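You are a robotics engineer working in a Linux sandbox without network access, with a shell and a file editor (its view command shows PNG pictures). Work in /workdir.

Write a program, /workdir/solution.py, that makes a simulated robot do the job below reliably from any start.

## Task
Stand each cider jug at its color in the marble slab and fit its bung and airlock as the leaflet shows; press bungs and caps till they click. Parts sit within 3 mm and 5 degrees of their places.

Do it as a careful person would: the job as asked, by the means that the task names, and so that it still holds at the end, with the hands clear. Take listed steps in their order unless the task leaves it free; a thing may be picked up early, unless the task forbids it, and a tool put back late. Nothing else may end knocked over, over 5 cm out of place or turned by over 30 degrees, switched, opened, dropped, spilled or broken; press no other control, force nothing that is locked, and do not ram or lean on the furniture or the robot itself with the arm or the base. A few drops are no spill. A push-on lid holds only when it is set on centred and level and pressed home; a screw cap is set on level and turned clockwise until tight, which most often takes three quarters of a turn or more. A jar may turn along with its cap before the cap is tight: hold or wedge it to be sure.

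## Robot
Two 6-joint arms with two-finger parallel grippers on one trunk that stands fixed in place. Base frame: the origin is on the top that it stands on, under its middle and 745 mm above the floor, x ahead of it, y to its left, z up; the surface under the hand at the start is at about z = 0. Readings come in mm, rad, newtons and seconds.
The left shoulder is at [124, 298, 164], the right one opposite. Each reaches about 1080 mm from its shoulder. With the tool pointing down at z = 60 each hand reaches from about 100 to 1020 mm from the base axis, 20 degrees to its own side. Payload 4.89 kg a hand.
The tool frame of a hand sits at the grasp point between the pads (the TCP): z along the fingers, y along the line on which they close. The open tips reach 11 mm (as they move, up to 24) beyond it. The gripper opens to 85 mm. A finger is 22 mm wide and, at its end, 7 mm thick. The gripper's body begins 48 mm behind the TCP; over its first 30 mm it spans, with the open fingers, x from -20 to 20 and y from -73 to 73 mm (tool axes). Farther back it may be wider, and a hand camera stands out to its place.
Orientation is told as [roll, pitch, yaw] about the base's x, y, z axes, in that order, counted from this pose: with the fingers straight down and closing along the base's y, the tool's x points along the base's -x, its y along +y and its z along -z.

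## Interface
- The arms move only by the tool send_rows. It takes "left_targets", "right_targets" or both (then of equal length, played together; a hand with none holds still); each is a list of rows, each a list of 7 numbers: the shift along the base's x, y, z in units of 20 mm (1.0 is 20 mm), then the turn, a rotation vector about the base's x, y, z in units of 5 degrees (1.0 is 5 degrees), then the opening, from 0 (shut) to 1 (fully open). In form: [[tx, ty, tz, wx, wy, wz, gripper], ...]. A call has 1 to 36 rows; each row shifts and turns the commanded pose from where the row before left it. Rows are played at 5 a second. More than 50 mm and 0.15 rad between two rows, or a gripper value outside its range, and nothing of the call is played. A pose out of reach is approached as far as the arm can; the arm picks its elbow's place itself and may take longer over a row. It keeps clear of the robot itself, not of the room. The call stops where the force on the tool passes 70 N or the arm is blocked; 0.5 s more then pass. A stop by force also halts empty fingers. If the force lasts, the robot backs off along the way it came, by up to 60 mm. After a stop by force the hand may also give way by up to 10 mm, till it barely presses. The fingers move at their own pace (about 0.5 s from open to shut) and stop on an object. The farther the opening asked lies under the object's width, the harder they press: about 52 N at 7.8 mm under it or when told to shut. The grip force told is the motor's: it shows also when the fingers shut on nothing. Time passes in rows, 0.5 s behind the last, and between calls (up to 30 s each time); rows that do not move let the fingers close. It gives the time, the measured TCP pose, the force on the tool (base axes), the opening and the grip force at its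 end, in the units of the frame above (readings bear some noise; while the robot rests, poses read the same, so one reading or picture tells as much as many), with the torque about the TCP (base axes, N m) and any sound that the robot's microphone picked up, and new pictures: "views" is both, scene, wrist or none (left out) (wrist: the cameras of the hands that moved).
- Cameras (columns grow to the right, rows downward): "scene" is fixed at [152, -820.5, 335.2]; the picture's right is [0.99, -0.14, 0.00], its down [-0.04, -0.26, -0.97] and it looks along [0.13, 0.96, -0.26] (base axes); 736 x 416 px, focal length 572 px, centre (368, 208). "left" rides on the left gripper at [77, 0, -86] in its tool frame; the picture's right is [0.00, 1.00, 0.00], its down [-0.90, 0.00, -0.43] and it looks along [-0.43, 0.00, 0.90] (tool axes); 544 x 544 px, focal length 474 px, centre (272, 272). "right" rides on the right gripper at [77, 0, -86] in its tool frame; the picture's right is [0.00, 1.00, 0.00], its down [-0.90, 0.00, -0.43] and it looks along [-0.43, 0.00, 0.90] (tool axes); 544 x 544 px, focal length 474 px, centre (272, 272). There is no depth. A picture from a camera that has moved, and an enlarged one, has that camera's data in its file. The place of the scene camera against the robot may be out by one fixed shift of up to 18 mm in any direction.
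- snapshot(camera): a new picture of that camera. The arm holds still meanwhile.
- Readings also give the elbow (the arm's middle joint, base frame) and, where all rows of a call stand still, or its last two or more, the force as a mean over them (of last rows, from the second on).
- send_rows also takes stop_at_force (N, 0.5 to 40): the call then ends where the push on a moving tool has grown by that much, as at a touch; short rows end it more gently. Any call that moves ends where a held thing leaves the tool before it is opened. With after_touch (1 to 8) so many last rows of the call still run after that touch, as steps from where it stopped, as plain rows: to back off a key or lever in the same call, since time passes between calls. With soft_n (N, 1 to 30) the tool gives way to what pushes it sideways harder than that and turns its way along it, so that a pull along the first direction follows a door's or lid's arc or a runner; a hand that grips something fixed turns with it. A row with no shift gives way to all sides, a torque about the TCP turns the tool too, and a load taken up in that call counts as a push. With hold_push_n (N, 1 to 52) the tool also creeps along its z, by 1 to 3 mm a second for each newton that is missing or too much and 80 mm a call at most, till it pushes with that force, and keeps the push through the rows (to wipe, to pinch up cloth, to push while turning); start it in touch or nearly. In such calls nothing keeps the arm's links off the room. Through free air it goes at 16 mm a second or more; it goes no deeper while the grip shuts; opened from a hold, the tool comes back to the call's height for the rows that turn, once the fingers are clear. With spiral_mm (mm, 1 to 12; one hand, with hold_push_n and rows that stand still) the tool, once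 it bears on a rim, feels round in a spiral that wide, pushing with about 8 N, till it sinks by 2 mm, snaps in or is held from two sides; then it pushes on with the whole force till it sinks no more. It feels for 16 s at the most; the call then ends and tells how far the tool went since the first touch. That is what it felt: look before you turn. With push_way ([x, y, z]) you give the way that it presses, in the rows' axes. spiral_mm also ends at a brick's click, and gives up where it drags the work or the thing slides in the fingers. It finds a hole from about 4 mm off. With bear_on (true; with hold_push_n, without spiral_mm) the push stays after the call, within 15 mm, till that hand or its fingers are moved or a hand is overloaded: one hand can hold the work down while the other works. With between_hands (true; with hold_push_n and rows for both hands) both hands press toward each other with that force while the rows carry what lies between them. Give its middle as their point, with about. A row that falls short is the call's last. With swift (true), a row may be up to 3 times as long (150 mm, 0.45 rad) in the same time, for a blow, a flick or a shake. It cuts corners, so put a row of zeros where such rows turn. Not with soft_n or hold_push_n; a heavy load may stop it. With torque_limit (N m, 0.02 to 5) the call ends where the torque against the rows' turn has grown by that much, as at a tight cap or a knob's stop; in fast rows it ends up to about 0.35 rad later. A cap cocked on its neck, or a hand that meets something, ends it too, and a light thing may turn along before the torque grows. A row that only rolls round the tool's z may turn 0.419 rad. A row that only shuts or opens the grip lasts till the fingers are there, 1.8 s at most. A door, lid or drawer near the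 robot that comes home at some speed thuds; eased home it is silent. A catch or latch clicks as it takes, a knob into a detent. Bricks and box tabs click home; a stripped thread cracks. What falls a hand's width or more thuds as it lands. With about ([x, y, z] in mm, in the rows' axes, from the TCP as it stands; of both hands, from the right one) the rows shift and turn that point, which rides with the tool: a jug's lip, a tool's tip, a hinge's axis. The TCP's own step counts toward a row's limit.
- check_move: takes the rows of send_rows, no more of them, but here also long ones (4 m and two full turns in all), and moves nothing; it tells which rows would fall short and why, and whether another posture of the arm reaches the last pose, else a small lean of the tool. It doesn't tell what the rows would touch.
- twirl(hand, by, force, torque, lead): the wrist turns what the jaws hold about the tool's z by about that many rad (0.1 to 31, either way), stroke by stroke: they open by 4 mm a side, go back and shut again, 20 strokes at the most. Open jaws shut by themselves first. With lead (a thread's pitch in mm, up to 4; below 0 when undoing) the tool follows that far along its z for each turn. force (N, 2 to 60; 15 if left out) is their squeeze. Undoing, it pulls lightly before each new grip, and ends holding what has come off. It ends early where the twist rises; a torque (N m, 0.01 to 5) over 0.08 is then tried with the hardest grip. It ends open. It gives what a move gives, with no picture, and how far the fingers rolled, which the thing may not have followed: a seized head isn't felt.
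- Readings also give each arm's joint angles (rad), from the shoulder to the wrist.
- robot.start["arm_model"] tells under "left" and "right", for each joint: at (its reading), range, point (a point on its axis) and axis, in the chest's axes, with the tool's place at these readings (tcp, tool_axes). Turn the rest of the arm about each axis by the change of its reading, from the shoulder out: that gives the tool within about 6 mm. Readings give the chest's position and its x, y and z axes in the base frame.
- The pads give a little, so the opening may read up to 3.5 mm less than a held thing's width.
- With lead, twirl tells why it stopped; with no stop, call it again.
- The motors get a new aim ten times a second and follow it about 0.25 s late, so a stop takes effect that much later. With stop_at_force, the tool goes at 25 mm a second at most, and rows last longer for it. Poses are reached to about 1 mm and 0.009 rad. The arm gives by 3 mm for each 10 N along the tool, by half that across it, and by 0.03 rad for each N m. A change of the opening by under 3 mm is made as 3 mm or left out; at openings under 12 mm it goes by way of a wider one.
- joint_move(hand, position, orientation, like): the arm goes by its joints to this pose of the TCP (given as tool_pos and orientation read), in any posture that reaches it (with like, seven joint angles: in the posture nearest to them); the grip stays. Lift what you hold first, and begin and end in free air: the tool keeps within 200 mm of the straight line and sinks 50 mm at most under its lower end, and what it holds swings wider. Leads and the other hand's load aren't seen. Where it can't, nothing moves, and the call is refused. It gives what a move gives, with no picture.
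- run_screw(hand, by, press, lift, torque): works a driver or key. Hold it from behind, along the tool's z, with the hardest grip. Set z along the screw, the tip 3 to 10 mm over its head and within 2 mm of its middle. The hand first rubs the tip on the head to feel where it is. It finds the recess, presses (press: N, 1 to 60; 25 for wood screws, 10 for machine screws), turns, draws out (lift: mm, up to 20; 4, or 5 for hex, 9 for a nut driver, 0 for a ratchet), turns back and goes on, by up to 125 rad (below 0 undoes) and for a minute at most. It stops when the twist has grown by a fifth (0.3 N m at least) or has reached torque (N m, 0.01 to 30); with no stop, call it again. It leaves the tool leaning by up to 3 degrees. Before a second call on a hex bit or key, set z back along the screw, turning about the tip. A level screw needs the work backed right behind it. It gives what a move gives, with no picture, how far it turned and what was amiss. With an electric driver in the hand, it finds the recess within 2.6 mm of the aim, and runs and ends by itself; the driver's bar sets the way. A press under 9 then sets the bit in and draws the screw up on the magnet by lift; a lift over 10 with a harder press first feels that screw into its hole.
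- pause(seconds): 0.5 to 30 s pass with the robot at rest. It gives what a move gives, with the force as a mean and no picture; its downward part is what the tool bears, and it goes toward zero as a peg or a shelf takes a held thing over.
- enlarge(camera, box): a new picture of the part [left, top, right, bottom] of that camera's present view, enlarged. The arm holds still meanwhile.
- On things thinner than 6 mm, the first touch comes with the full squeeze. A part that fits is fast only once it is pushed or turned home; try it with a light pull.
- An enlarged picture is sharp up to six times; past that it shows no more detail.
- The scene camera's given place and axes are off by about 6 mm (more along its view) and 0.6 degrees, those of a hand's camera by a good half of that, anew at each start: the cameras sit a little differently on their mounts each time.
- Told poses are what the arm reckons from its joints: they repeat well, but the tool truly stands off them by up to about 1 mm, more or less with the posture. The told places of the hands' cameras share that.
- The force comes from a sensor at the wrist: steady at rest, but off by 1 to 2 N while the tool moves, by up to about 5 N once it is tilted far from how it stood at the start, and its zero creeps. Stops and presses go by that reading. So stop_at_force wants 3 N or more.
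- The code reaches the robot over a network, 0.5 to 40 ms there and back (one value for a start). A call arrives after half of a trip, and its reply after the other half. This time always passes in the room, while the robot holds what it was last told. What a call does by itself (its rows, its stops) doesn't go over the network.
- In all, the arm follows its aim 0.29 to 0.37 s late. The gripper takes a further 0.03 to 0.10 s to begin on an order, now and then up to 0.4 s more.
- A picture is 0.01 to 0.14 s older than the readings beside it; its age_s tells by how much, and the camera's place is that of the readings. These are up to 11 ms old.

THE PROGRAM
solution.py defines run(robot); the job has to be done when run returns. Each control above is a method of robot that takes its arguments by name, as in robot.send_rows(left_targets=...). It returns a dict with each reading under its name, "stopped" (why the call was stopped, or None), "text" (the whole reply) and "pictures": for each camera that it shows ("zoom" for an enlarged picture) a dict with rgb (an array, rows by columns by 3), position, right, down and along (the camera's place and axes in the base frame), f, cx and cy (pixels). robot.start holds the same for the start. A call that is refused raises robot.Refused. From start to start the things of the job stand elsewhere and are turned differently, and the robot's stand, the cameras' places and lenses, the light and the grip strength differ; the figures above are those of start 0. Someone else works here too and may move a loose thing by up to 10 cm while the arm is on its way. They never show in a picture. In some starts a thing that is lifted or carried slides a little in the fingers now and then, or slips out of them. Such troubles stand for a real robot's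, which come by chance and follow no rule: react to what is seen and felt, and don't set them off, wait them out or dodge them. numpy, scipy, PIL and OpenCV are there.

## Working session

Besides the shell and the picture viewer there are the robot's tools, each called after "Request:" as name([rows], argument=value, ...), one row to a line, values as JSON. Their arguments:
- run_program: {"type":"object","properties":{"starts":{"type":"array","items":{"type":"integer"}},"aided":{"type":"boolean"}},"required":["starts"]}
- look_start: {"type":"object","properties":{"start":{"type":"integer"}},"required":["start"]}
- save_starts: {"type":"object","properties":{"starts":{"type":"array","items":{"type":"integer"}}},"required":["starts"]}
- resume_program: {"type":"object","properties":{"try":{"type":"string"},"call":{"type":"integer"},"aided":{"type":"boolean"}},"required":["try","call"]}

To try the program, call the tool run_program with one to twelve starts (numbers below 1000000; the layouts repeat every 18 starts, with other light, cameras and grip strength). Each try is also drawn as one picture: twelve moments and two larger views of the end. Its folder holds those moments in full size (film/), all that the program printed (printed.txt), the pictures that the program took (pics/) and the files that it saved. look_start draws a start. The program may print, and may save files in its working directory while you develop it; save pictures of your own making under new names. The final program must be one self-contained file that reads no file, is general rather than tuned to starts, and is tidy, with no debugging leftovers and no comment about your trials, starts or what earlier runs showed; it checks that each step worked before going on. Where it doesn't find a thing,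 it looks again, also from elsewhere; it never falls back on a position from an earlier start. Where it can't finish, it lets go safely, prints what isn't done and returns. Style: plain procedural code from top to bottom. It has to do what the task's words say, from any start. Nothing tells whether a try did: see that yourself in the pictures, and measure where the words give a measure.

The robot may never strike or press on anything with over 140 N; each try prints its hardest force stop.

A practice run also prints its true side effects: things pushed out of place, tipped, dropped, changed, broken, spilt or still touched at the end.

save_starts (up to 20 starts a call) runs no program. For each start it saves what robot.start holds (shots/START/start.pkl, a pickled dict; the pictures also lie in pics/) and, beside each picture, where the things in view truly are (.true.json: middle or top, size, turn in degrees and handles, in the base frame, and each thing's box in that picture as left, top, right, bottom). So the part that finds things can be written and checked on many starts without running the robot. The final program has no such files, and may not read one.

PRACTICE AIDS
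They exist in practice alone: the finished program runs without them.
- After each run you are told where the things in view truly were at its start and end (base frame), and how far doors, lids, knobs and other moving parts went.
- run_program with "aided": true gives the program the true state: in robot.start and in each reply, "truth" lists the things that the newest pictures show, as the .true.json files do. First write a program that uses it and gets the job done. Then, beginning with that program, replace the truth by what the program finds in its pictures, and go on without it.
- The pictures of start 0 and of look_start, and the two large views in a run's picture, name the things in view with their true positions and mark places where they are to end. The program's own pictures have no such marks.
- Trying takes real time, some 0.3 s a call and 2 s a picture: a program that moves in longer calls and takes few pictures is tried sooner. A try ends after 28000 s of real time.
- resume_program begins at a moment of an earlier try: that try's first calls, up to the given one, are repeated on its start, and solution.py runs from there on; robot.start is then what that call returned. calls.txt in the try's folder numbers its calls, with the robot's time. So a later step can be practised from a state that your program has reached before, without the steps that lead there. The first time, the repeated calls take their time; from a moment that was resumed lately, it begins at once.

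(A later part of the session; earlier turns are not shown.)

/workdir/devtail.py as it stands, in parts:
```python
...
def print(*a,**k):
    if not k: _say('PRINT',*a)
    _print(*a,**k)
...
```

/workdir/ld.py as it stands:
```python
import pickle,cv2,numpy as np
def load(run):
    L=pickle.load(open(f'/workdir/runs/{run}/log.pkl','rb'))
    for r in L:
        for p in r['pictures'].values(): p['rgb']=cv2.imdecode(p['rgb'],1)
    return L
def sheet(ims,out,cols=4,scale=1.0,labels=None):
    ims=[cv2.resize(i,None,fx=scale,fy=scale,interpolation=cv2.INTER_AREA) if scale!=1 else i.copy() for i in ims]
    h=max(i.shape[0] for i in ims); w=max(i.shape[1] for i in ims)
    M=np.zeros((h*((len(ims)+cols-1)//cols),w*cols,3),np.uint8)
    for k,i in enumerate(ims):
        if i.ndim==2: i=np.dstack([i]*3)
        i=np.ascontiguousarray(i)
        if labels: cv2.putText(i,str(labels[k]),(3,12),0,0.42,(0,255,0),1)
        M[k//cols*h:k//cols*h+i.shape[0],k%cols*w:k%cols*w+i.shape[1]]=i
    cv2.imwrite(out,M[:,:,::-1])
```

```bash
cd /workdir
cat x3.py; for r in 044 045 046 047; do echo "## $r"; cat runs/${r}_start*/out.txt | cut -c1-170 | head -40; done
```

```text
def _run(robot):
    arm=_arm(robot); arm.opening=22; h=arm.hand; _T['kind']='bung'; arm.taken=(arm.place,arm.axes)
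    p,ax=measured(arm); lean=round(np.degrees(np.arcsin(ax[2,0]))/4)*4
    def st(a):
        r=arm.reply; look(arm); B,J=_true('bung',p)[1],_true('jug',p)[1]
        _say('%s: z%.1f F%.0f T%.2f b%d j%d rel %d%s'%(a,B['foot_top_z'][1]-160,r[h+'_ft_force'][2],r[h+'_ft_torque'][2],B['yaw']-S['yaw'],J['yaw']-S['yaw'],B['yaw']-J['yaw'],' SNAP'*arm.clicked),J['centre'],_r(measured(arm)[0]-arm.place))
    sd=send
    def s2(arm,*a,**k):
        o=sd(arm,*a,**k)
        if 'hold_push_n' in k: st('w')
        return o
    globals()['send']=s2
    set_in(arm,'bung',45,abs(lean),0); st('free'); press_home(arm,'bung'); st('pressed'); align_handle(arm,'bung'); st('aligned')
## 044
[0] rel -7.0 [290.2, 162.4, 173.8]
[202] z24.6 a32 F-0.6 T0.000 w32.3
[207] z18.0 a32 F-0.1 T0.010 w32.8 | z14.8 a32 F-0.3 T-0.010 w32.8 | z11.7 a32 F0.5 T0.040 w32.8 | z8.5 a32 F0.1 T-0.010 w32.8
[221] z9.4 a30 F-0.2 T-0.040 w32.8 | z9.2 a28 F-0.4 T-0.030 w32.8 | z9.1 a26 F-0.3 T0.010 w32.8 | z9.2 a24 F0.1 T0.000 w32.8 | z9.1 a22 F-0.7 T-0.020 w32.8 | z9.1 a20 F0.
[221] {'name': 'rubber bung', 'centre': [290.0, 162.0, 155.0], 'size': [33.0, 33.0, 28.0], 'yaw': -96.0, 'tilt': 1, 'foot_top_z': [141.0, 170.0]} {'name': 'brown stonewar
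[234] z8.9 a10 F2.6 T-0.020 w32.8 | z8.9 a10 F5.0 T-0.020 w32.8 | z9.0 a10 F4.7 T-0.020 w32.8 | z8.9 a10 F2.4 T-0.010 w32.8 | z8.9 a10 F0.4 T-0.010 w32.8 | z9.0 a10 F-3.2
[234] {'name': 'rubber bung', 'centre': [290.0, 162.0, 169.0], 'size': [33.0, 33.0, 28.0], 'yaw': -96.0, 'tilt': 1, 'foot_top_z': [155.0, 183.0]} {'name': 'brown stonewar
## 045
[0] rel -7.0 [290.3, 162.4, 173.5]
[203]   guard 9 stopped off [0.3, 0.8, 13.8] F [0.4, 0.5, -1.7]
[203] a0: z9.8 F-2 T0.03 b-7 j-1 rel -6
[204] a0: z9.8 F-3 T0.03 b-7 j-1 rel -6
[206] a-4: z9.9 F-3 T-0.01 b-11 j-5 rel -6
[207] a-8: z9.9 F-3 T-0.01 b-15 j-9 rel -6
[208] a-12: z10.0 F-3 T-0.03 b-19 j-13 rel -6
[210] a-16: z9.9 F-4 T0.00 b-23 j-17 rel -6
[211] a-12: z10.0 F-3 T-0.02 b-19 j-13 rel -6
[212] a-6: z10.2 F-2 T0.00 b-13 j-10 rel -3
[213] a0: z10.4 F-3 T-0.02 b-7 j-5 rel -2
[215] a6: z10.8 F0 T-0.01 b-1 j-5 rel 4
[216] a10: z10.9 F0 T-0.05 b3 j-5 rel 8
[217] a14: z11.0 F-0 T-0.06 b7 j-5 rel 12
[218] a18: z11.1 F-1 T-0.13 b11 j-2 rel 13
[220] a22: z11.2 F0 T-0.05 b14 j3 rel 11
[221] a26: z11.6 F0 T-0.07 b18 j7 rel 11
[222] a20: z11.7 F2 T-0.02 b12 j7 rel 5
[224] a14: z11.6 F2 T0.02 b7 j7 rel 0
[225] a8: z11.6 F2 T-0.01 b0 j7 rel -7
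[226] a2: z11.7 F2 T0.04 b-6 j7 rel -13
[228] a-4: z11.7 F2 T0.08 b-12 j1 rel -13
[229] a0: z11.7 F2 T-0.02 b-8 j1 rel -9
[231] a99: z49.1 F-0 T-0.03 b-8 j1 rel -9
[236]   guard 5 stopped off [0.2, -0.3, 17.2] F [-0.4, 0.2, 0.3]
[245]    !! ['heard: snap']
[245]   press [4, 8, 10, 11, 15, 19, 24, 27, 32, 30] z 184.7 True
[246] a99: z44.9 F-0 T-0.03 b-7 j0 rel -7 SNAP
## 046
[202] #0 seek jug in the slab [290.3, 160.8, 148.0] sup 0.70 err [0.0, -1.2, 0.0] tyaw -105.0 tilt 0 
[204] #1 hold: slide [0.1, 0.1, 0.3] turn [0.0, 0.0, 0.0] sup 0.81 w 25.6 err [0.3, 0.1, 0.7] tyaw -112.0 tilt 0
[204]   base [-0.3, 0.6, 0.0] s 0.59
[208]   guard 9 stopped off [0.5, -0.1, 14.5] F [-0.4, 0.5, -0.7]
[209] w: z11.0 F5 T0.00 b-6 j1 rel -7 [290.0, 160.0, 77.0] [0.4, -0.1, 1.6]
[211] w: z11.0 F3 T-0.05 b11 j1 rel 10 [290.0, 160.0, 77.0] [0.4, -0.1, 1.6]
[213] w: z10.0 F5 T0.06 b-21 j-10 rel -11 [290.0, 160.0, 77.0] [0.5, 0.0, 1.6]
[215] w: z10.0 F5 T-0.06 b6 j-4 rel 10 [290.0, 160.0, 77.0] [0.3, -0.2, 1.6]
[216] w: z9.0 F3 T0.08 b-17 j-4 rel -13 [290.0, 160.0, 77.0] [0.3, -0.4, 1.6]
[218] w: z9.0 F3 T-0.07 b2 j-4 rel 6 [290.0, 160.0, 77.0] [0.1, -0.4, 1.6]
[220] w: z8.0 F3 T0.08 b-13 j-4 rel -9 [290.0, 160.0, 77.0] [0.3, -0.2, 1.6]
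[221] w: z8.0 F5 T-0.05 b-7 j-4 rel -3 [290.0, 160.0, 77.0] [0.3, -0.2, 1.6]
[224] free: z8.0 F-1 T-0.03 b-7 j-4 rel -3 [290.0, 160.0, 77.0] [-0.3, 0.4, -0.1]
[229]   guard 5 stopped off [-0.4, 0.6, 12.6] F [-0.1, 0.6, 1.3]
[237]    !! ['heard: snap']
[238] pressed: z0.0 F-1 T-0.03 b-7 j-4 rel -3 SNAP [290.0, 160.0, 77.0] [-0.1, -0.2, -0.5]
[243] #12 seek bung in the slab [290.1, 160.9, 160.0] sup 0.87 err [-0.9, -0.1, 0.0] tyaw -113.0 tilt 0 
[243] handle -109.6 err [-0.2, 0.0, 0.0] tyaw -110.0 tilt 0
[255] #13 seek bung in the slab [290.0, 161.0, 160.0] sup 0.88 err [-0.0, -0.0, 0.0] tyaw -109.0 tilt 0 
[255] handle -108.1 err [-0.3, 0.0, 0.0] tyaw -107.0 tilt 0
[267] #14 seek bung in the slab [289.4, 161.6, 160.0] sup 0.84 err [-0.6, -0.4, 0.0] tyaw -106.0 tilt 0 
[267] handle -105.5 err [-0.8, -0.4, 0.0] tyaw -104.0 tilt 0
[267] slab yaw -105.5 sup 0.75
[267] aligned: z0.0 F-0 T0.00 b0 j2 rel -2 SNAP [290.0, 161.0, 77.0] [0.2, 0.1, 0.1]
## 047
[149] #0 seek jug in the slab [301.7, 21.8, 148.0] sup 0.73 err [0.8, -1.2, -0.0] tyaw -87.0 tilt 0 
[152] #1 hold: slide [-0.7, -0.1, -0.3] turn [0.0, 0.0, 0.0] sup 0.84 w 25.5 err [0.9, -0.3, 0.5] tyaw -95.0 tilt 0
[152]   base [-0.3, 0.6, 0.0] s 0.52
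[156]   guard 9 stopped off [-0.3, -0.0, 10.4] F [0.7, -0.6, 0.3]
[157] w: z6.0 F5 T0.04 b-8 j0 rel -8 [301.0, 22.0, 77.0] [-0.3, -0.1, 1.6]
[159] w: z6.0 F3 T-0.10 b9 j0 rel 9 [301.0, 22.0, 77.0] [0.2, 0.4, 1.6]
[161] w: z6.0 F3 T0.10 b-23 j-13 rel -10 [301.0, 23.0, 77.0] [-0.4, 0.1, 1.6]
[163] w: z5.0 F3 T-0.11 b5 j-3 rel 8 [301.0, 22.0, 77.0] [0.4, 0.5, 1.6]
[164] w: z5.0 F6 T0.14 b-19 j-9 rel -10 [301.0, 23.0, 77.0] [-0.2, 0.1, 1.6]
[166] w: z5.0 F3 T-0.11 b1 j0 rel 1 [301.0, 22.0, 77.0] [0.1, 0.2, 1.6]
[167] w: z5.0 F3 T0.12 b-15 j-6 rel -9 [301.0, 22.0, 77.0] [0.1, 0.0, 1.6]
[169] w: z5.0 F3 T-0.12 b-8 j-6 rel -2 [301.0, 22.0, 77.0] [0.3, 0.2, 1.6]
[171] free: z5.0 F-0 T-0.02 b-8 j-6 rel -2 [301.0, 22.0, 77.0] [-0.0, 0.3, -0.2]
[177]   guard 5 stopped off [-0.3, -0.2, 10.0] F [0.6, -0.2, 1.3]
[181]    !! ['heard: snap']
[183] pressed: z0.0 F-0 T-0.02 b-8 j-6 rel -2 SNAP [301.0, 22.0, 77.0] [-0.4, -0.1, -0.5]
[188] #12 seek bung in the slab [301.9, 23.4, 160.0] sup 0.87 err [0.9, 0.4, 0.0] tyaw -95.0 tilt 0 
[188] handle -95.1 err [0.8, 0.4, 0.0] tyaw -93.0 tilt 0
[200] #13 seek bung in the slab [302.6, 23.6, 160.0] sup 0.87 err [0.6, 0.6, 0.0] tyaw -87.0 tilt 0 
[200] handle -83.7 err [0.7, 0.6, 0.0] tyaw -85.0 tilt 0
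[212] #14 seek bung in the slab [302.5, 23.4, 160.0] sup 0.84 err [0.5, 0.4, 0.0] tyaw -90.0 tilt 0 
[212] handle -86.2 err [0.5, -0.6, 0.0] tyaw -88.0 tilt 0
[212] slab yaw -86.7 sup 0.65
[212] aligned: z0.0 F-0 T0.02 b-3 j-1 rel -2 SNAP [302.0, 23.0, 77.0] [0.2, -0.4, 0.0]
```

View /workdir/runs/050_start89/film.png

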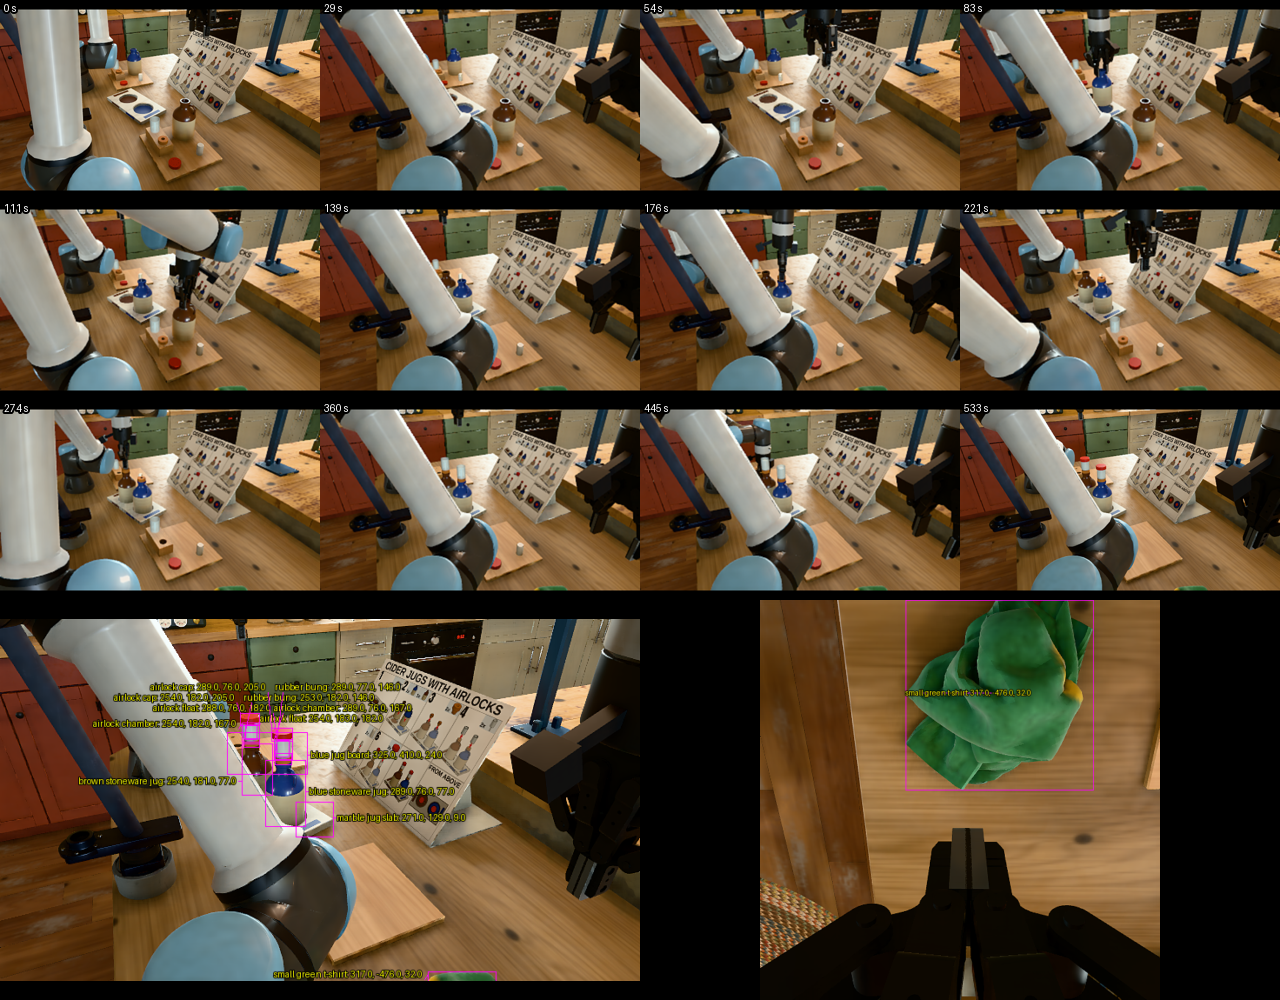

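Request:
run_program(starts=[92,93,94,95,96,97,98,99,100,101,102,103])

```text
start 92: the program ran to its end; ended at 534 s after 449 calls; force stops 0; side effects: none; picture: runs/051_start92/film.png
truly, at the start (base frame, mm): marble jug slab middle [270.0, 65.0, 9.0], turned -80.0 degrees; brown stoneware jug middle [375.0, -194.0, 83.0], turned -57.0 degrees; airlock chamber middle [276.0, -166.0, 55.0], turned -92.0 degrees; airlock float middle [370.0, -298.0, 31.0], turned -92.0 degrees; blue stoneware jug middle [362.0, 389.0, 83.0], turned -54.0 degrees; airlock chamber middle [261.0, 410.0, 55.0], turned -89.0 degrees; airlock float middle [364.0, 284.0, 31.0], turned -89.0 degrees; rubber bung middle [273.0, -229.0, 46.0], turned -92.0 degrees; airlock cap middle [275.0, -302.0, 18.0], turned -92.0 degrees; rubber bung middle [263.0, 347.0, 46.0], turned -89.0 degrees; airlock cap middle [269.0, 274.0, 18.0], turned -89.0 degrees; airlock leaflet middle [608.0, -68.0, 133.0], turned -89.0 degrees; blue jug board middle [318.0, 343.0, 24.0], turned -89.0 degrees; brown jug board middle [328.0, -236.0, 24.0], turned -92.0 degrees
truly, at the end (base frame, mm): marble jug slab middle [270.0, 65.0, 9.0], turned -80.0 degrees; brown stoneware jug middle [261.0, 118.0, 77.0], turned -79.0 degrees; airlock chamber middle [261.0, 119.0, 167.0], turned -80.0 degrees; airlock float middle [262.0, 120.0, 182.0], turned -81.0 degrees; blue stoneware jug middle [279.0, 9.0, 77.0], turned -82.0 degrees; airlock chamber middle [279.0, 10.0, 167.0], turned -80.0 degrees; airlock float middle [280.0, 10.0, 182.0], turned -79.0 degrees; rubber bung middle [261.0, 119.0, 146.0], turned -79.0 degrees; airlock cap middle [261.0, 119.0, 205.0], turned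 -80.0 degrees; rubber bung middle [279.0, 10.0, 146.0], turned -81.0 degrees; airlock cap middle [279.0, 10.0, 205.0], turned -80.0 degrees; small green t-shirt middle [317.0, -526.0, 32.0], its own corners (two of the hem, then the upper outer ends) [[241.0, -531.0, 2.0], [311.0, -523.0, 1.0], [370.0, -620.0, 1.0], [264.0, -456.0, 1.0]], the middle of its top edge [409.0, -552.0, 2.0], 20% lying open; brown jug board middle [328.0, -236.0, 24.0], turned -92.0 degrees
right arm, place part cap - it is no longer where it was seen
Both jugs stand in the slab with bungs and airlocks fitted.

start 93: the program ran to its end; ended at 520 s after 414 calls; force stops 0; side effects: none; picture: runs/051_start93/film.png
truly, at the start (base frame, mm): marble jug slab middle [315.0, 88.0, 9.0], turned -79.0 degrees; brown stoneware jug middle [366.0, -191.0, 83.0], turned -51.0 degrees; airlock chamber middle [265.0, -174.0, 55.0], turned -86.0 degrees; blue stoneware jug middle [367.0, 418.0, 83.0], turned -52.0 degrees; airlock chamber middle [265.0, 437.0, 55.0], turned -87.0 degrees; airlock float middle [371.0, 314.0, 31.0], turned -87.0 degrees; rubber bung middle [269.0, -237.0, 46.0], turned -86.0 degrees; rubber bung middle [268.0, 374.0, 46.0], turned -87.0 degrees; airlock cap middle [277.0, 302.0, 18.0], turned -87.0 degrees; airlock leaflet middle [586.0, 59.0, 133.0], turned -101.0 degrees; brown jug board middle [324.0, -238.0, 24.0], turned -86.0 degrees; uncapped bottle middle [800.0, -450.0, 230.0], turned 0.0 degrees
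truly, at the end (base frame, mm): marble jug slab middle [315.0, 88.0, 9.0], turned -79.0 degrees; brown stoneware jug middle [305.0, 143.0, 77.0], turned -78.0 degrees; airlock chamber middle [305.0, 144.0, 167.0], turned -79.0 degrees; airlock float middle [305.0, 144.0, 182.0], turned -79.0 degrees; blue stoneware jug middle [327.0, 33.0, 77.0], turned -80.0 degrees; airlock chamber middle [327.0, 34.0, 168.0], turned -79.0 degrees; airlock float middle [329.0, 33.0, 182.0], turned -80.0 degrees; rubber bung middle [305.0, 144.0, 146.0], turned -79.0 degrees; airlock cap middle [305.0, 144.0, 205.0], turned -79.0 degrees; rubber bung middle [327.0, 34.0, 147.0], turned -74.0 degrees; airlock cap middle [327.0, 34.0, 206.0], turned -79.0 degrees; small green t-shirt middle [318.0, -526.0, 32.0], its own corners (two of the hem, then the upper outer ends) [[241.0, -531.0, 2.0], [311.0, -523.0, 1.0], [370.0, -620.0, 1.0], [264.0, -456.0, 1.0]], the middle of its top edge [409.0, -551.0, 2.0], 20% lying open; blue jug board middle [324.0, 372.0, 24.0], turned -87.0 degrees; brown jug board middle [324.0, -238.0, 24.0], turned -86.0 degrees
Both jugs stand in the slab with bungs and airlocks fitted.

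start 94: the program ran to its end; ended at 511 s after 426 calls; force stops 0; side effects: none; picture: runs/051_start94/film.png
truly, at the start (base frame, mm): marble jug slab middle [274.0, 108.0, 9.0], turned -106.0 degrees; brown stoneware jug middle [370.0, -146.0, 83.0], turned -55.0 degrees; airlock chamber middle [270.0, -122.0, 55.0], turned -90.0 degrees; airlock float middle [370.0, -250.0, 31.0], turned -90.0 degrees; blue stoneware jug middle [380.0, 466.0, 83.0], turned -56.0 degrees; airlock chamber middle [280.0, 492.0, 55.0], turned -91.0 degrees; airlock float middle [377.0, 362.0, 31.0], turned -91.0 degrees; rubber bung middle [270.0, -185.0, 46.0], turned -90.0 degrees; rubber bung middle [279.0, 429.0, 46.0], turned -91.0 degrees; airlock cap middle [282.0, 356.0, 18.0], turned -91.0 degrees; airlock leaflet middle [594.0, 145.0, 133.0], turned -96.0 degrees; brown jug board middle [325.0, -190.0, 24.0], turned -90.0 degrees
truly, at the end (base frame, mm): marble jug slab middle [274.0, 108.0, 9.0], turned -106.0 degrees; brown stoneware jug middle [290.0, 159.0, 77.0], turned -106.0 degrees; airlock chamber middle [291.0, 160.0, 167.0], turned -106.0 degrees; airlock float middle [290.0, 161.0, 182.0], turned -108.0 degrees; blue stoneware jug middle [260.0, 54.0, 77.0], turned -104.0 degrees; airlock chamber middle [260.0, 54.0, 167.0], turned -106.0 degrees; airlock float middle [260.0, 54.0, 182.0], turned -105.0 degrees; rubber bung middle [290.0, 160.0, 146.0], turned -100.0 degrees; airlock cap middle [291.0, 160.0, 205.0], turned -105.0 degrees; rubber bung middle [260.0, 54.0, 146.0], turned -106.0 degrees; airlock cap middle [260.0, 54.0, 205.0], turned -106.0 degrees; small green t-shirt middle [317.0, -476.0, 32.0],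 its own corners (two of the hem, then the upper outer ends) [[241.0, -481.0, 2.0], [311.0, -473.0, 1.0], [370.0, -570.0, 1.0], [264.0, -406.0, 1.0]], the middle of its top edge [409.0, -502.0, 2.0], 20% lying open; blue jug board middle [334.0, 424.0, 24.0], turned -91.0 degrees
Both jugs stand in the slab with bungs and airlocks fitted.

start 95: the program ran to its end; ended at 477 s after 408 calls; force stops 0; side effects: none; picture: runs/051_start95/film.png
truly, at the start (base frame, mm): marble jug slab middle [269.0, 123.0, 9.0], turned -83.0 degrees; brown stoneware jug middle [370.0, -146.0, 83.0], turned -55.0 degrees; airlock chamber middle [270.0, -122.0, 55.0], turned -90.0 degrees; airlock float middle [370.0, -250.0, 31.0], turned -90.0 degrees; blue stoneware jug middle [379.0, 441.0, 83.0], turned -63.0 degrees; airlock chamber middle [283.0, 479.0, 55.0], turned -98.0 degrees; airlock float middle [363.0, 338.0, 31.0], turned -98.0 degrees; rubber bung middle [270.0, -185.0, 46.0], turned -90.0 degrees; airlock cap middle [275.0, -258.0, 18.0], turned -90.0 degrees; rubber bung middle [274.0, 417.0, 46.0], turned -98.0 degrees; airlock cap middle [268.0, 344.0, 18.0], turned -98.0 degrees; airlock leaflet middle [606.0, 112.0, 133.0], turned -86.0 degrees; brown jug board middle [325.0, -190.0, 24.0], turned -90.0 degrees
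truly, at the end (base frame, mm): marble jug slab middle [269.0, 123.0, 9.0], turned -83.0 degrees; brown stoneware jug middle [262.0, 178.0, 77.0], turned -84.0 degrees; airlock chamber middle [262.0, 179.0, 167.0], turned -83.0 degrees; airlock float middle [262.0, 179.0, 182.0], turned -83.0 degrees; blue stoneware jug middle [276.0, 68.0, 77.0], turned -84.0 degrees; airlock chamber middle [276.0, 68.0, 168.0], turned -83.0 degrees; airlock float middle [276.0, 68.0, 182.0], turned -83.0 degrees; rubber bung middle [262.0, 179.0, 146.0], turned -84.0 degrees; rubber bung middle [276.0, 69.0, 147.0], turned -83.0 degrees; airlock cap middle [276.0, 68.0, 206.0], turned -83.0 degrees; small green t-shirt middle [317.0, -476.0, 32.0], its own corners (two of the hem, then the upper outer ends) [[241.0, -481.0, 2.0], [311.0, -473.0, 1.0], [370.0, -570.0, 1.0], [264.0, -406.0, 1.0]], the middle of its top edge [409.0, -502.0, 2.0], 20% lying open; blue jug board middle [328.0, 404.0, 24.0], turned -98.0 degrees
Both jugs stand in the slab with bungs and airlocks fitted.

start 96: the program ran to its end; ended at 497 s after 411 calls; force stops 0; side effects: none; picture: runs/051_start96/film.png
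truly, at the start (base frame, mm): marble jug slab middle [312.0, 80.0, 9.0], turned -88.0 degrees; brown stoneware jug middle [355.0, -183.0, 83.0], turned -50.0 degrees; airlock chamber middle [253.0, -168.0, 55.0], turned -85.0 degrees; airlock float middle [364.0, -287.0, 31.0], turned -85.0 degrees; blue stoneware jug middle [379.0, 408.0, 83.0], turned -60.0 degrees; airlock chamber middle [281.0, 440.0, 55.0], turned -95.0 degrees; airlock float middle [369.0, 304.0, 31.0], turned -95.0 degrees; rubber bung middle [258.0, -231.0, 46.0], turned -85.0 degrees; airlock cap middle [270.0, -303.0, 18.0], turned -85.0 degrees; rubber bung middle [275.0, 377.0, 46.0], turned -95.0 degrees; airlock cap middle [274.0, 304.0, 18.0], turned -95.0 degrees; airlock leaflet middle [581.0, 33.0, 133.0], turned -97.0 degrees; blue jug board middle [330.0, 367.0, 24.0], turned -95.0 degrees; brown jug board middle [314.0, -231.0, 24.0], turned -85.0 degrees
truly, at the end (base frame, mm): marble jug slab middle [312.0, 80.0, 9.0], turned -88.0 degrees; brown stoneware jug middle [311.0, 136.0, 77.0], turned -89.0 degrees; airlock chamber middle [311.0, 137.0, 167.0], turned -88.0 degrees; airlock float middle [311.0, 136.0, 182.0], turned -89.0 degrees; blue stoneware jug middle [314.0, 24.0, 77.0], turned -88.0 degrees; airlock chamber middle [314.0, 24.0, 167.0], turned -88.0 degrees; airlock float middle [315.0, 24.0, 182.0], turned -89.0 degrees; rubber bung middle [311.0, 136.0, 146.0], turned -89.0 degrees; airlock cap middle [311.0, 137.0, 205.0], turned -88.0 degrees; rubber bung middle [314.0, 25.0, 146.0], turned -89.0 degrees; airlock cap middle [314.0, 24.0, 205.0], turned -89.0 degrees; small green t-shirt middle [317.0, -526.0, 32.0], its own corners (two of the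 hem, then the upper outer ends) [[241.0, -531.0, 2.0], [311.0, -523.0, 1.0], [370.0, -620.0, 1.0], [264.0, -456.0, 1.0]], the middle of its top edge [409.0, -552.0, 2.0], 20% lying open; brown jug board middle [314.0, -231.0, 24.0], turned -85.0 degrees
Both jugs stand in the slab with bungs and airlocks fitted.

start 97: the program ran to its end; ended at 506 s after 412 calls; force stops 0; side effects: none; picture: runs/051_start97/film.png
truly, at the start (base frame, mm): marble jug slab middle [279.0, 100.0, 9.0], turned -66.0 degrees; brown stoneware jug middle [370.0, -146.0, 83.0], turned -55.0 degrees; airlock chamber middle [270.0, -122.0, 55.0], turned -90.0 degrees; airlock float middle [370.0, -250.0, 31.0], turned -90.0 degrees; blue stoneware jug middle [368.0, 443.0, 83.0], turned -54.0 degrees; airlock chamber middle [267.0, 465.0, 55.0], turned -89.0 degrees; airlock float middle [369.0, 339.0, 31.0], turned -89.0 degrees; rubber bung middle [270.0, -185.0, 46.0], turned -90.0 degrees; airlock cap middle [275.0, -258.0, 18.0], turned -90.0 degrees; rubber bung middle [268.0, 402.0, 46.0], turned -89.0 degrees; airlock cap middle [274.0, 329.0, 18.0], turned -89.0 degrees; airlock leaflet middle [588.0, 3.0, 133.0], turned -97.0 degrees; blue jug board middle [323.0, 398.0, 24.0], turned -89.0 degrees; brown jug board middle [325.0, -190.0, 24.0], turned -90.0 degrees
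truly, at the end (base frame, mm): marble jug slab middle [279.0, 100.0, 9.0], turned -66.0 degrees; brown stoneware jug middle [258.0, 151.0, 77.0], turned -66.0 degrees; airlock chamber middle [258.0, 152.0, 168.0], turned -66.0 degrees; airlock float middle [259.0, 152.0, 183.0], turned -66.0 degrees; blue stoneware jug middle [304.0, 50.0, 77.0], turned -68.0 degrees; airlock chamber middle [304.0, 50.0, 167.0], turned -66.0 degrees; airlock float middle [305.0, 50.0, 182.0], turned -66.0 degrees; rubber bung middle [258.0, 152.0, 147.0], turned -66.0 degrees; rubber bung middle [304.0, 51.0, 146.0], turned -66.0 degrees; airlock cap middle [304.0, 50.0, 205.0], turned -66.0 degrees; small green t-shirt middle [317.0, -476.0, 32.0], its own corners (two of the hem, then the upper outer ends) [[241.0, -481.0, 2.0], [311.0, -473.0, 1.0], [370.0, -570.0, 1.0], [264.0, -406.0, 1.0]], the middle of its top edge [409.0, -502.0, 2.0], 20% lying open; blue jug board middle [323.0, 398.0, 24.0], turned -89.0 degrees
Both jugs stand in the slab with bungs and airlocks fitted.

start 98: the program ran to its end; ended at 511 s after 426 calls; force stops 0; side effects: none; picture: runs/051_start98/film.png
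truly, at the start (base frame, mm): marble jug slab middle [297.0, 77.0, 9.0], turned -87.0 degrees; brown stoneware jug middle [370.0, -196.0, 83.0], turned -55.0 degrees; airlock chamber middle [270.0, -172.0, 55.0], turned -90.0 degrees; airlock float middle [370.0, -300.0, 31.0], turned -90.0 degrees; blue stoneware jug middle [364.0, 413.0, 83.0], turned -57.0 degrees; airlock chamber middle [264.0, 440.0, 55.0], turned -92.0 degrees; airlock float middle [359.0, 309.0, 31.0], turned -92.0 degrees; rubber bung middle [270.0, -235.0, 46.0], turned -90.0 degrees; airlock cap middle [275.0, -308.0, 18.0], turned -90.0 degrees; rubber bung middle [262.0, 377.0, 46.0], turned -92.0 degrees; airlock cap middle [264.0, 304.0, 18.0], turned -92.0 degrees; airlock leaflet middle [581.0, 76.0, 133.0], turned -100.0 degrees; blue jug board middle [317.0, 370.0, 24.0], turned -92.0 degrees; brown jug board middle [325.0, -240.0, 24.0], turned -90.0 degrees
truly, at the end (base frame, mm): marble jug slab middle [298.0, 77.0, 9.0], turned -87.0 degrees; brown stoneware jug middle [296.0, 132.0, 77.0], turned -86.0 degrees; airlock chamber middle [296.0, 133.0, 167.0], turned -87.0 degrees; airlock float middle [297.0, 133.0, 182.0], turned -88.0 degrees; blue stoneware jug middle [302.0, 22.0, 77.0], turned -86.0 degrees; airlock chamber middle [303.0, 23.0, 167.0], turned -87.0 degrees; airlock float middle [303.0, 22.0, 182.0], turned -86.0 degrees; rubber bung middle [296.0, 133.0, 146.0], turned -88.0 degrees; airlock cap middle [296.0, 133.0, 205.0], turned -87.0 degrees; rubber bung middle [302.0, 22.0, 146.0], turned -87.0 degrees; airlock cap middle [303.0, 23.0, 205.0], turned -87.0 degrees; small green t-shirt middle [317.0, -526.0, 32.0], its own corners (two of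 the hem, then the upper outer ends) [[241.0, -531.0, 2.0], [311.0, -523.0, 1.0], [370.0, -620.0, 1.0], [264.0, -456.0, 1.0]], the middle of its top edge [409.0, -552.0, 2.0], 20% lying open; blue jug board middle [317.0, 370.0, 24.0], turned -92.0 degrees; brown jug board middle [325.0, -240.0, 24.0], turned -90.0 degrees
Both jugs stand in the slab with bungs and airlocks fitted.

start 99: the program ran to its end; ended at 498 s after 426 calls; force stops 0; side effects: none; picture: runs/051_start99/film.png
truly, at the start (base frame, mm): marble jug slab middle [336.0, 190.0, 9.0], turned -94.0 degrees; brown stoneware jug middle [368.0, -47.0, 83.0], turned -55.0 degrees; airlock chamber middle [267.0, -23.0, 55.0], turned -90.0 degrees; airlock float middle [367.0, -151.0, 31.0], turned -90.0 degrees; blue stoneware jug middle [363.0, 535.0, 83.0], turned -50.0 degrees; airlock float middle [372.0, 431.0, 31.0], turned -85.0 degrees; rubber bung middle [267.0, -86.0, 46.0], turned -90.0 degrees; airlock cap middle [272.0, -159.0, 18.0], turned -90.0 degrees; airlock cap middle [278.0, 414.0, 18.0], turned -85.0 degrees; airlock leaflet middle [591.0, 203.0, 133.0], turned -81.0 degrees; brown jug board middle [322.0, -91.0, 24.0], turned -90.0 degrees
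truly, at the end (base frame, mm): marble jug slab middle [337.0, 190.0, 9.0], turned -94.0 degrees; brown stoneware jug middle [342.0, 245.0, 77.0], turned -92.0 degrees; airlock chamber middle [342.0, 245.0, 167.0], turned -95.0 degrees; airlock float middle [341.0, 246.0, 182.0], turned -97.0 degrees; blue stoneware jug middle [332.0, 135.0, 77.0], turned -93.0 degrees; airlock chamber middle [332.0, 136.0, 167.0], turned -94.0 degrees; airlock float middle [332.0, 135.0, 182.0], turned -94.0 degrees; rubber bung middle [342.0, 245.0, 146.0], turned -93.0 degrees; airlock cap middle [342.0, 246.0, 205.0], turned -94.0 degrees; rubber bung middle [332.0, 136.0, 146.0], turned -93.0 degrees; airlock cap middle [332.0, 136.0, 205.0], turned -94.0 degrees; blue jug board middle [322.0, 487.0, 24.0], turned -85.0 degrees; small green t-shirt middle [318.0, -376.0, 32.0], its own corners (two of the hem, then the upper outer ends) [[241.0, -381.0, 2.0], [311.0, -373.0, 1.0], [370.0, -470.0, 1.0], [264.0, -306.0, 1.0]], the middle of its top edge [409.0, -401.0, 2.0], 20% lying open
Both jugs stand in the slab with bungs and airlocks fitted.

start 100: the program ran to its end; ended at 362 s after 325 calls; force stops 0; side effects: none; picture: runs/051_start100/film.png
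truly, at the start (base frame, mm): marble jug slab middle [330.0, 99.0, 9.0], turned -92.0 degrees; brown stoneware jug middle [376.0, -147.0, 83.0], turned -58.0 degrees; airlock chamber middle [277.0, -119.0, 55.0], turned -93.0 degrees; airlock float middle [371.0, -251.0, 31.0], turned -93.0 degrees; blue stoneware jug middle [367.0, 453.0, 83.0], turned -61.0 degrees; airlock float middle [356.0, 349.0, 31.0], turned -96.0 degrees; rubber bung middle [274.0, -182.0, 46.0], turned -93.0 degrees; airlock cap middle [276.0, -255.0, 18.0], turned -93.0 degrees; airlock cap middle [260.0, 351.0, 18.0], turned -96.0 degrees; airlock leaflet middle [589.0, 124.0, 133.0], turned -98.0 degrees; brown jug board middle [329.0, -190.0, 24.0], turned -93.0 degrees
truly, at the end (base frame, mm): marble jug slab middle [330.0, 99.0, 9.0], turned -92.0 degrees; brown stoneware jug middle [376.0, -147.0, 83.0], turned -58.0 degrees; airlock chamber middle [277.0, -119.0, 55.0], turned -93.0 degrees; airlock float middle [371.0, -251.0, 31.0], turned -93.0 degrees; blue stoneware jug middle [328.0, 42.0, 77.0], turned -92.0 degrees; airlock chamber middle [329.0, 43.0, 167.0], turned -92.0 degrees; airlock float middle [328.0, 43.0, 182.0], turned -93.0 degrees; rubber bung middle [274.0, -182.0, 46.0], turned -93.0 degrees; airlock cap middle [276.0, -255.0, 18.0], turned -93.0 degrees; rubber bung middle [328.0, 43.0, 146.0], turned -92.0 degrees; airlock cap middle [329.0, 43.0, 205.0], turned -92.0 degrees; small green t-shirt middle [317.0, -476.0, 32.0], its own corners (two of the hem, then the upper outer ends) [[241.0, -481.0, 2.0], [311.0, -473.0, 1.0], [370.0, -570.0, 1.0], [264.0, -406.0, 1.0]], the middle of its top edge [409.0, -502.0, 2.0], 20% lying open; blue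 jug board middle [317.0, 414.0, 24.0], turned -96.0 degrees
right arm, calibrate - the views of the slab do not agree
right arm, calibrate - the views of the slab do not agree
right arm, calibrate - the views of the slab do not agree
right arm, calibrate - the views of the slab do not agree
right arm, calibrate - the views of the slab do not agree
right arm, calibrate - the views of the slab do not agree
Not done: brown jug, brown bung, brown chamber, brown float, brown cap

start 101: the program ran to its end; ended at 505 s after 422 calls; force stops 0; side effects: none; picture: runs/051_start101/film.png
truly, at the start (base frame, mm): marble jug slab middle [273.0, 88.0, 9.0], turned -88.0 degrees; brown stoneware jug middle [366.0, -141.0, 83.0], turned -52.0 degrees; airlock chamber middle [264.0, -122.0, 55.0], turned -87.0 degrees; airlock float middle [370.0, -245.0, 31.0], turned -87.0 degrees; blue stoneware jug middle [380.0, 453.0, 83.0], turned -59.0 degrees; airlock float middle [373.0, 349.0, 31.0], turned -94.0 degrees; rubber bung middle [267.0, -185.0, 46.0], turned -87.0 degrees; airlock cap middle [275.0, -258.0, 18.0], turned -87.0 degrees; airlock cap middle [278.0, 347.0, 18.0], turned -94.0 degrees; airlock leaflet middle [601.0, 162.0, 133.0], turned -95.0 degrees; brown jug board middle [322.0, -188.0, 24.0], turned -87.0 degrees
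truly, at the end (base frame, mm): marble jug slab middle [273.0, 88.0, 9.0], turned -88.0 degrees; brown stoneware jug middle [272.0, 143.0, 77.0], turned -88.0 degrees; airlock chamber middle [272.0, 144.0, 168.0], turned -88.0 degrees; airlock float middle [273.0, 144.0, 182.0], turned -89.0 degrees; blue stoneware jug middle [274.0, 32.0, 77.0], turned -89.0 degrees; airlock chamber middle [275.0, 32.0, 167.0], turned -89.0 degrees; airlock float middle [275.0, 32.0, 182.0], turned -82.0 degrees; rubber bung middle [272.0, 144.0, 147.0], turned -89.0 degrees; airlock cap middle [272.0, 144.0, 206.0], turned -89.0 degrees; rubber bung middle [275.0, 33.0, 146.0], turned -89.0 degrees; airlock cap middle [275.0, 32.0, 205.0], turned -88.0 degrees; small green t-shirt middle [317.0, -476.0, 32.0], its own corners (two of the hem, then the upper outer ends) [[241.0, -481.0, 2.0], [311.0, -473.0, 1.0], [370.0, -570.0, 1.0], [264.0, -406.0, 1.0]], the middle of its top edge [409.0, -502.0, 2.0], 20% lying open; blue jug board middle [332.0, 411.0, 24.0], turned -94.0 degrees
left arm, place part float - it is no longer where it was seen
Both jugs stand in the slab with bungs and airlocks fitted.

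start 102: the program ran to its end; ended at 547 s after 436 calls; force stops 0; side effects: none; picture: runs/051_start102/film.png
truly, at the start (base frame, mm): marble jug slab middle [293.0, 94.0, 9.0], turned -106.0 degrees; brown stoneware jug middle [370.0, -146.0, 83.0], turned -55.0 degrees; airlock chamber middle [270.0, -122.0, 55.0], turned -90.0 degrees; airlock float middle [370.0, -250.0, 31.0], turned -90.0 degrees; blue stoneware jug middle [367.0, 439.0, 83.0], turned -66.0 degrees; airlock chamber middle [273.0, 482.0, 55.0], turned -101.0 degrees; airlock float middle [347.0, 337.0, 31.0], turned -101.0 degrees; rubber bung middle [270.0, -185.0, 46.0], turned -90.0 degrees; airlock cap middle [275.0, -258.0, 18.0], turned -90.0 degrees; rubber bung middle [261.0, 420.0, 46.0], turned -101.0 degrees; airlock cap middle [252.0, 347.0, 18.0], turned -101.0 degrees; airlock leaflet middle [611.0, 120.0, 133.0], turned -91.0 degrees; brown jug board middle [325.0, -190.0, 24.0], turned -90.0 degrees
truly, at the end (base frame, mm): marble jug slab middle [293.0, 94.0, 9.0], turned -106.0 degrees; brown stoneware jug middle [308.0, 146.0, 77.0], turned -105.0 degrees; airlock chamber middle [309.0, 147.0, 167.0], turned -107.0 degrees; airlock float middle [309.0, 146.0, 182.0], turned -107.0 degrees; blue stoneware jug middle [276.0, 41.0, 77.0], turned -105.0 degrees; airlock chamber middle [277.0, 42.0, 167.0], turned -107.0 degrees; airlock float middle [277.0, 42.0, 182.0], turned -107.0 degrees; rubber bung middle [308.0, 147.0, 146.0], turned -104.0 degrees; rubber bung middle [277.0, 42.0, 146.0], turned -104.0 degrees; airlock cap middle [277.0, 42.0, 205.0], turned -107.0 degrees; small green t-shirt middle [317.0, -476.0, 32.0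], its own corners (two of the hem, then the upper outer ends) [[241.0, -481.0, 2.0], [311.0, -473.0, 1.0], [370.0, -570.0, 1.0], [264.0, -406.0, 1.0]], the middle of its top edge [409.0, -502.0, 2.0], 20% lying open; blue jug board middle [314.0, 404.0, 24.0], turned -101.0 degrees
Both jugs stand in the slab with bungs and airlocks fitted.

start 103: the program ran to its end; ended at 531 s after 429 calls; force stops 0; side effects: none; picture: runs/051_start103/film.png
truly, at the start (base frame, mm): marble jug slab middle [305.0, 110.0, 9.0], turned -83.0 degrees; brown stoneware jug middle [351.0, -135.0, 83.0], turned -48.0 degrees; airlock chamber middle [248.0, -125.0, 55.0], turned -83.0 degrees; airlock float middle [364.0, -239.0, 31.0], turned -83.0 degrees; blue stoneware jug middle [364.0, 468.0, 83.0], turned -55.0 degrees; airlock chamber middle [264.0, 493.0, 55.0], turned -90.0 degrees; airlock float middle [363.0, 364.0, 31.0], turned -90.0 degrees; rubber bung middle [256.0, -187.0, 46.0], turned -83.0 degrees; airlock cap middle [271.0, -259.0, 18.0], turned -83.0 degrees; rubber bung middle [263.0, 430.0, 46.0], turned -90.0 degrees; airlock cap middle [268.0, 357.0, 18.0], turned -90.0 degrees; airlock leaflet middle [616.0, 140.0, 133.0], turned -92.0 degrees; blue jug board middle [318.0, 424.0, 24.0], turned -90.0 degrees; brown jug board middle [312.0, -185.0, 24.0], turned -83.0 degrees
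truly, at the end (base frame, mm): marble jug slab middle [305.0, 110.0, 9.0], turned -83.0 degrees; brown stoneware jug middle [298.0, 165.0, 77.0], turned -83.0 degrees; airlock chamber middle [298.0, 165.0, 167.0], turned -83.0 degrees; airlock float middle [299.0, 166.0, 182.0], turned -84.0 degrees; blue stoneware jug middle [312.0, 53.0, 77.0], turned -84.0 degrees; airlock chamber middle [312.0, 53.0, 167.0], turned -83.0 degrees; airlock float middle [312.0, 53.0, 182.0], turned -84.0 degrees; rubber bung middle [298.0, 165.0, 146.0], turned -83.0 degrees; airlock cap middle [299.0, 165.0, 205.0], turned -83.0 degrees; rubber bung middle [312.0, 53.0, 146.0], turned -86.0 degrees; airlock cap middle [312.0, 53.0, 205.0], turned -83.0 degrees; small green t-shirt middle [317.0, -476.0, 32.0], its own corners (two of the hem, then the upper outer ends) [[241.0, -481.0, 2.0], [311.0, -473.0, 1.0], [370.0, -570.0, 1.0], [264.0, -406.0, 1.0]], the middle of its top edge [409.0, -502.0, 2.0], 20% lying open; blue jug board middle [318.0, 424.0, 24.0], turned -90.0 degrees
Both jugs stand in the slab with bungs and airlocks fitted.
```

```bash
cd /workdir
cmp core.py solution.py && ls runs/051_start100/pics | head -30; ls runs/051_start100/pics | wc -l; ls runs/051_start95/pics | tail -6; ls runs/051_start95/film
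```

```text
000_left.json
000_left.png
000_right.json
000_right.png
000_scene.json
000_scene.png
008_left.json
008_left.png
011_left.json
011_left.png
014_left.json
014_left.png
016_left.json
016_left.png
018_left.json
018_left.png
021_left.json
021_left.png
023_left.json
023_left.png
028_left.json
028_left.png
031_left.json
031_left.png
036_right.json
036_right.png
039_right.json
039_right.png
041_right.json
041_right.png
170
425_right.json
425_right.png
434_right.json
434_right.png
437_right.json
437_right.png
00_0s.png
01_28s.png
02_52s.png
03_79s.png
04_104s.png
05_130s.png
06_164s.png
07_208s.png
08_263s.png
09_326s.png
10_404s.png
11_477s.png
```

```bash
cd /workdir && python3 - <<'EOF'
import glob,numpy as np,cv2
from PIL import Image
from ld import sheet
F=sorted(glob.glob('runs/051_start100/pics/*_right.png'))[:9]+sorted(glob.glob('runs/051_start100/pics/*_left.png'))[:3]
sheet([np.array(Image.open(f).convert('RGB')) for f in F],'v1.png',4,0.6,[f.split('/')[-1] for f in F])
ims=[]
for s in (95,97,102):
    im=np.array(Image.open(f'runs/051_start{s}/film.png').convert('RGB'))
    f=sorted(glob.glob(f'runs/051_start{s}/film/*'))[-1]; ims.append(np.array(Image.open(f).convert('RGB'))); print(ims[-1].shape)
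sheet(ims,'v2.png',2,1.0,[95,97,102])
EOF
```

```text
(400, 640, 3)
(400, 640, 3)
(400, 640, 3)
```

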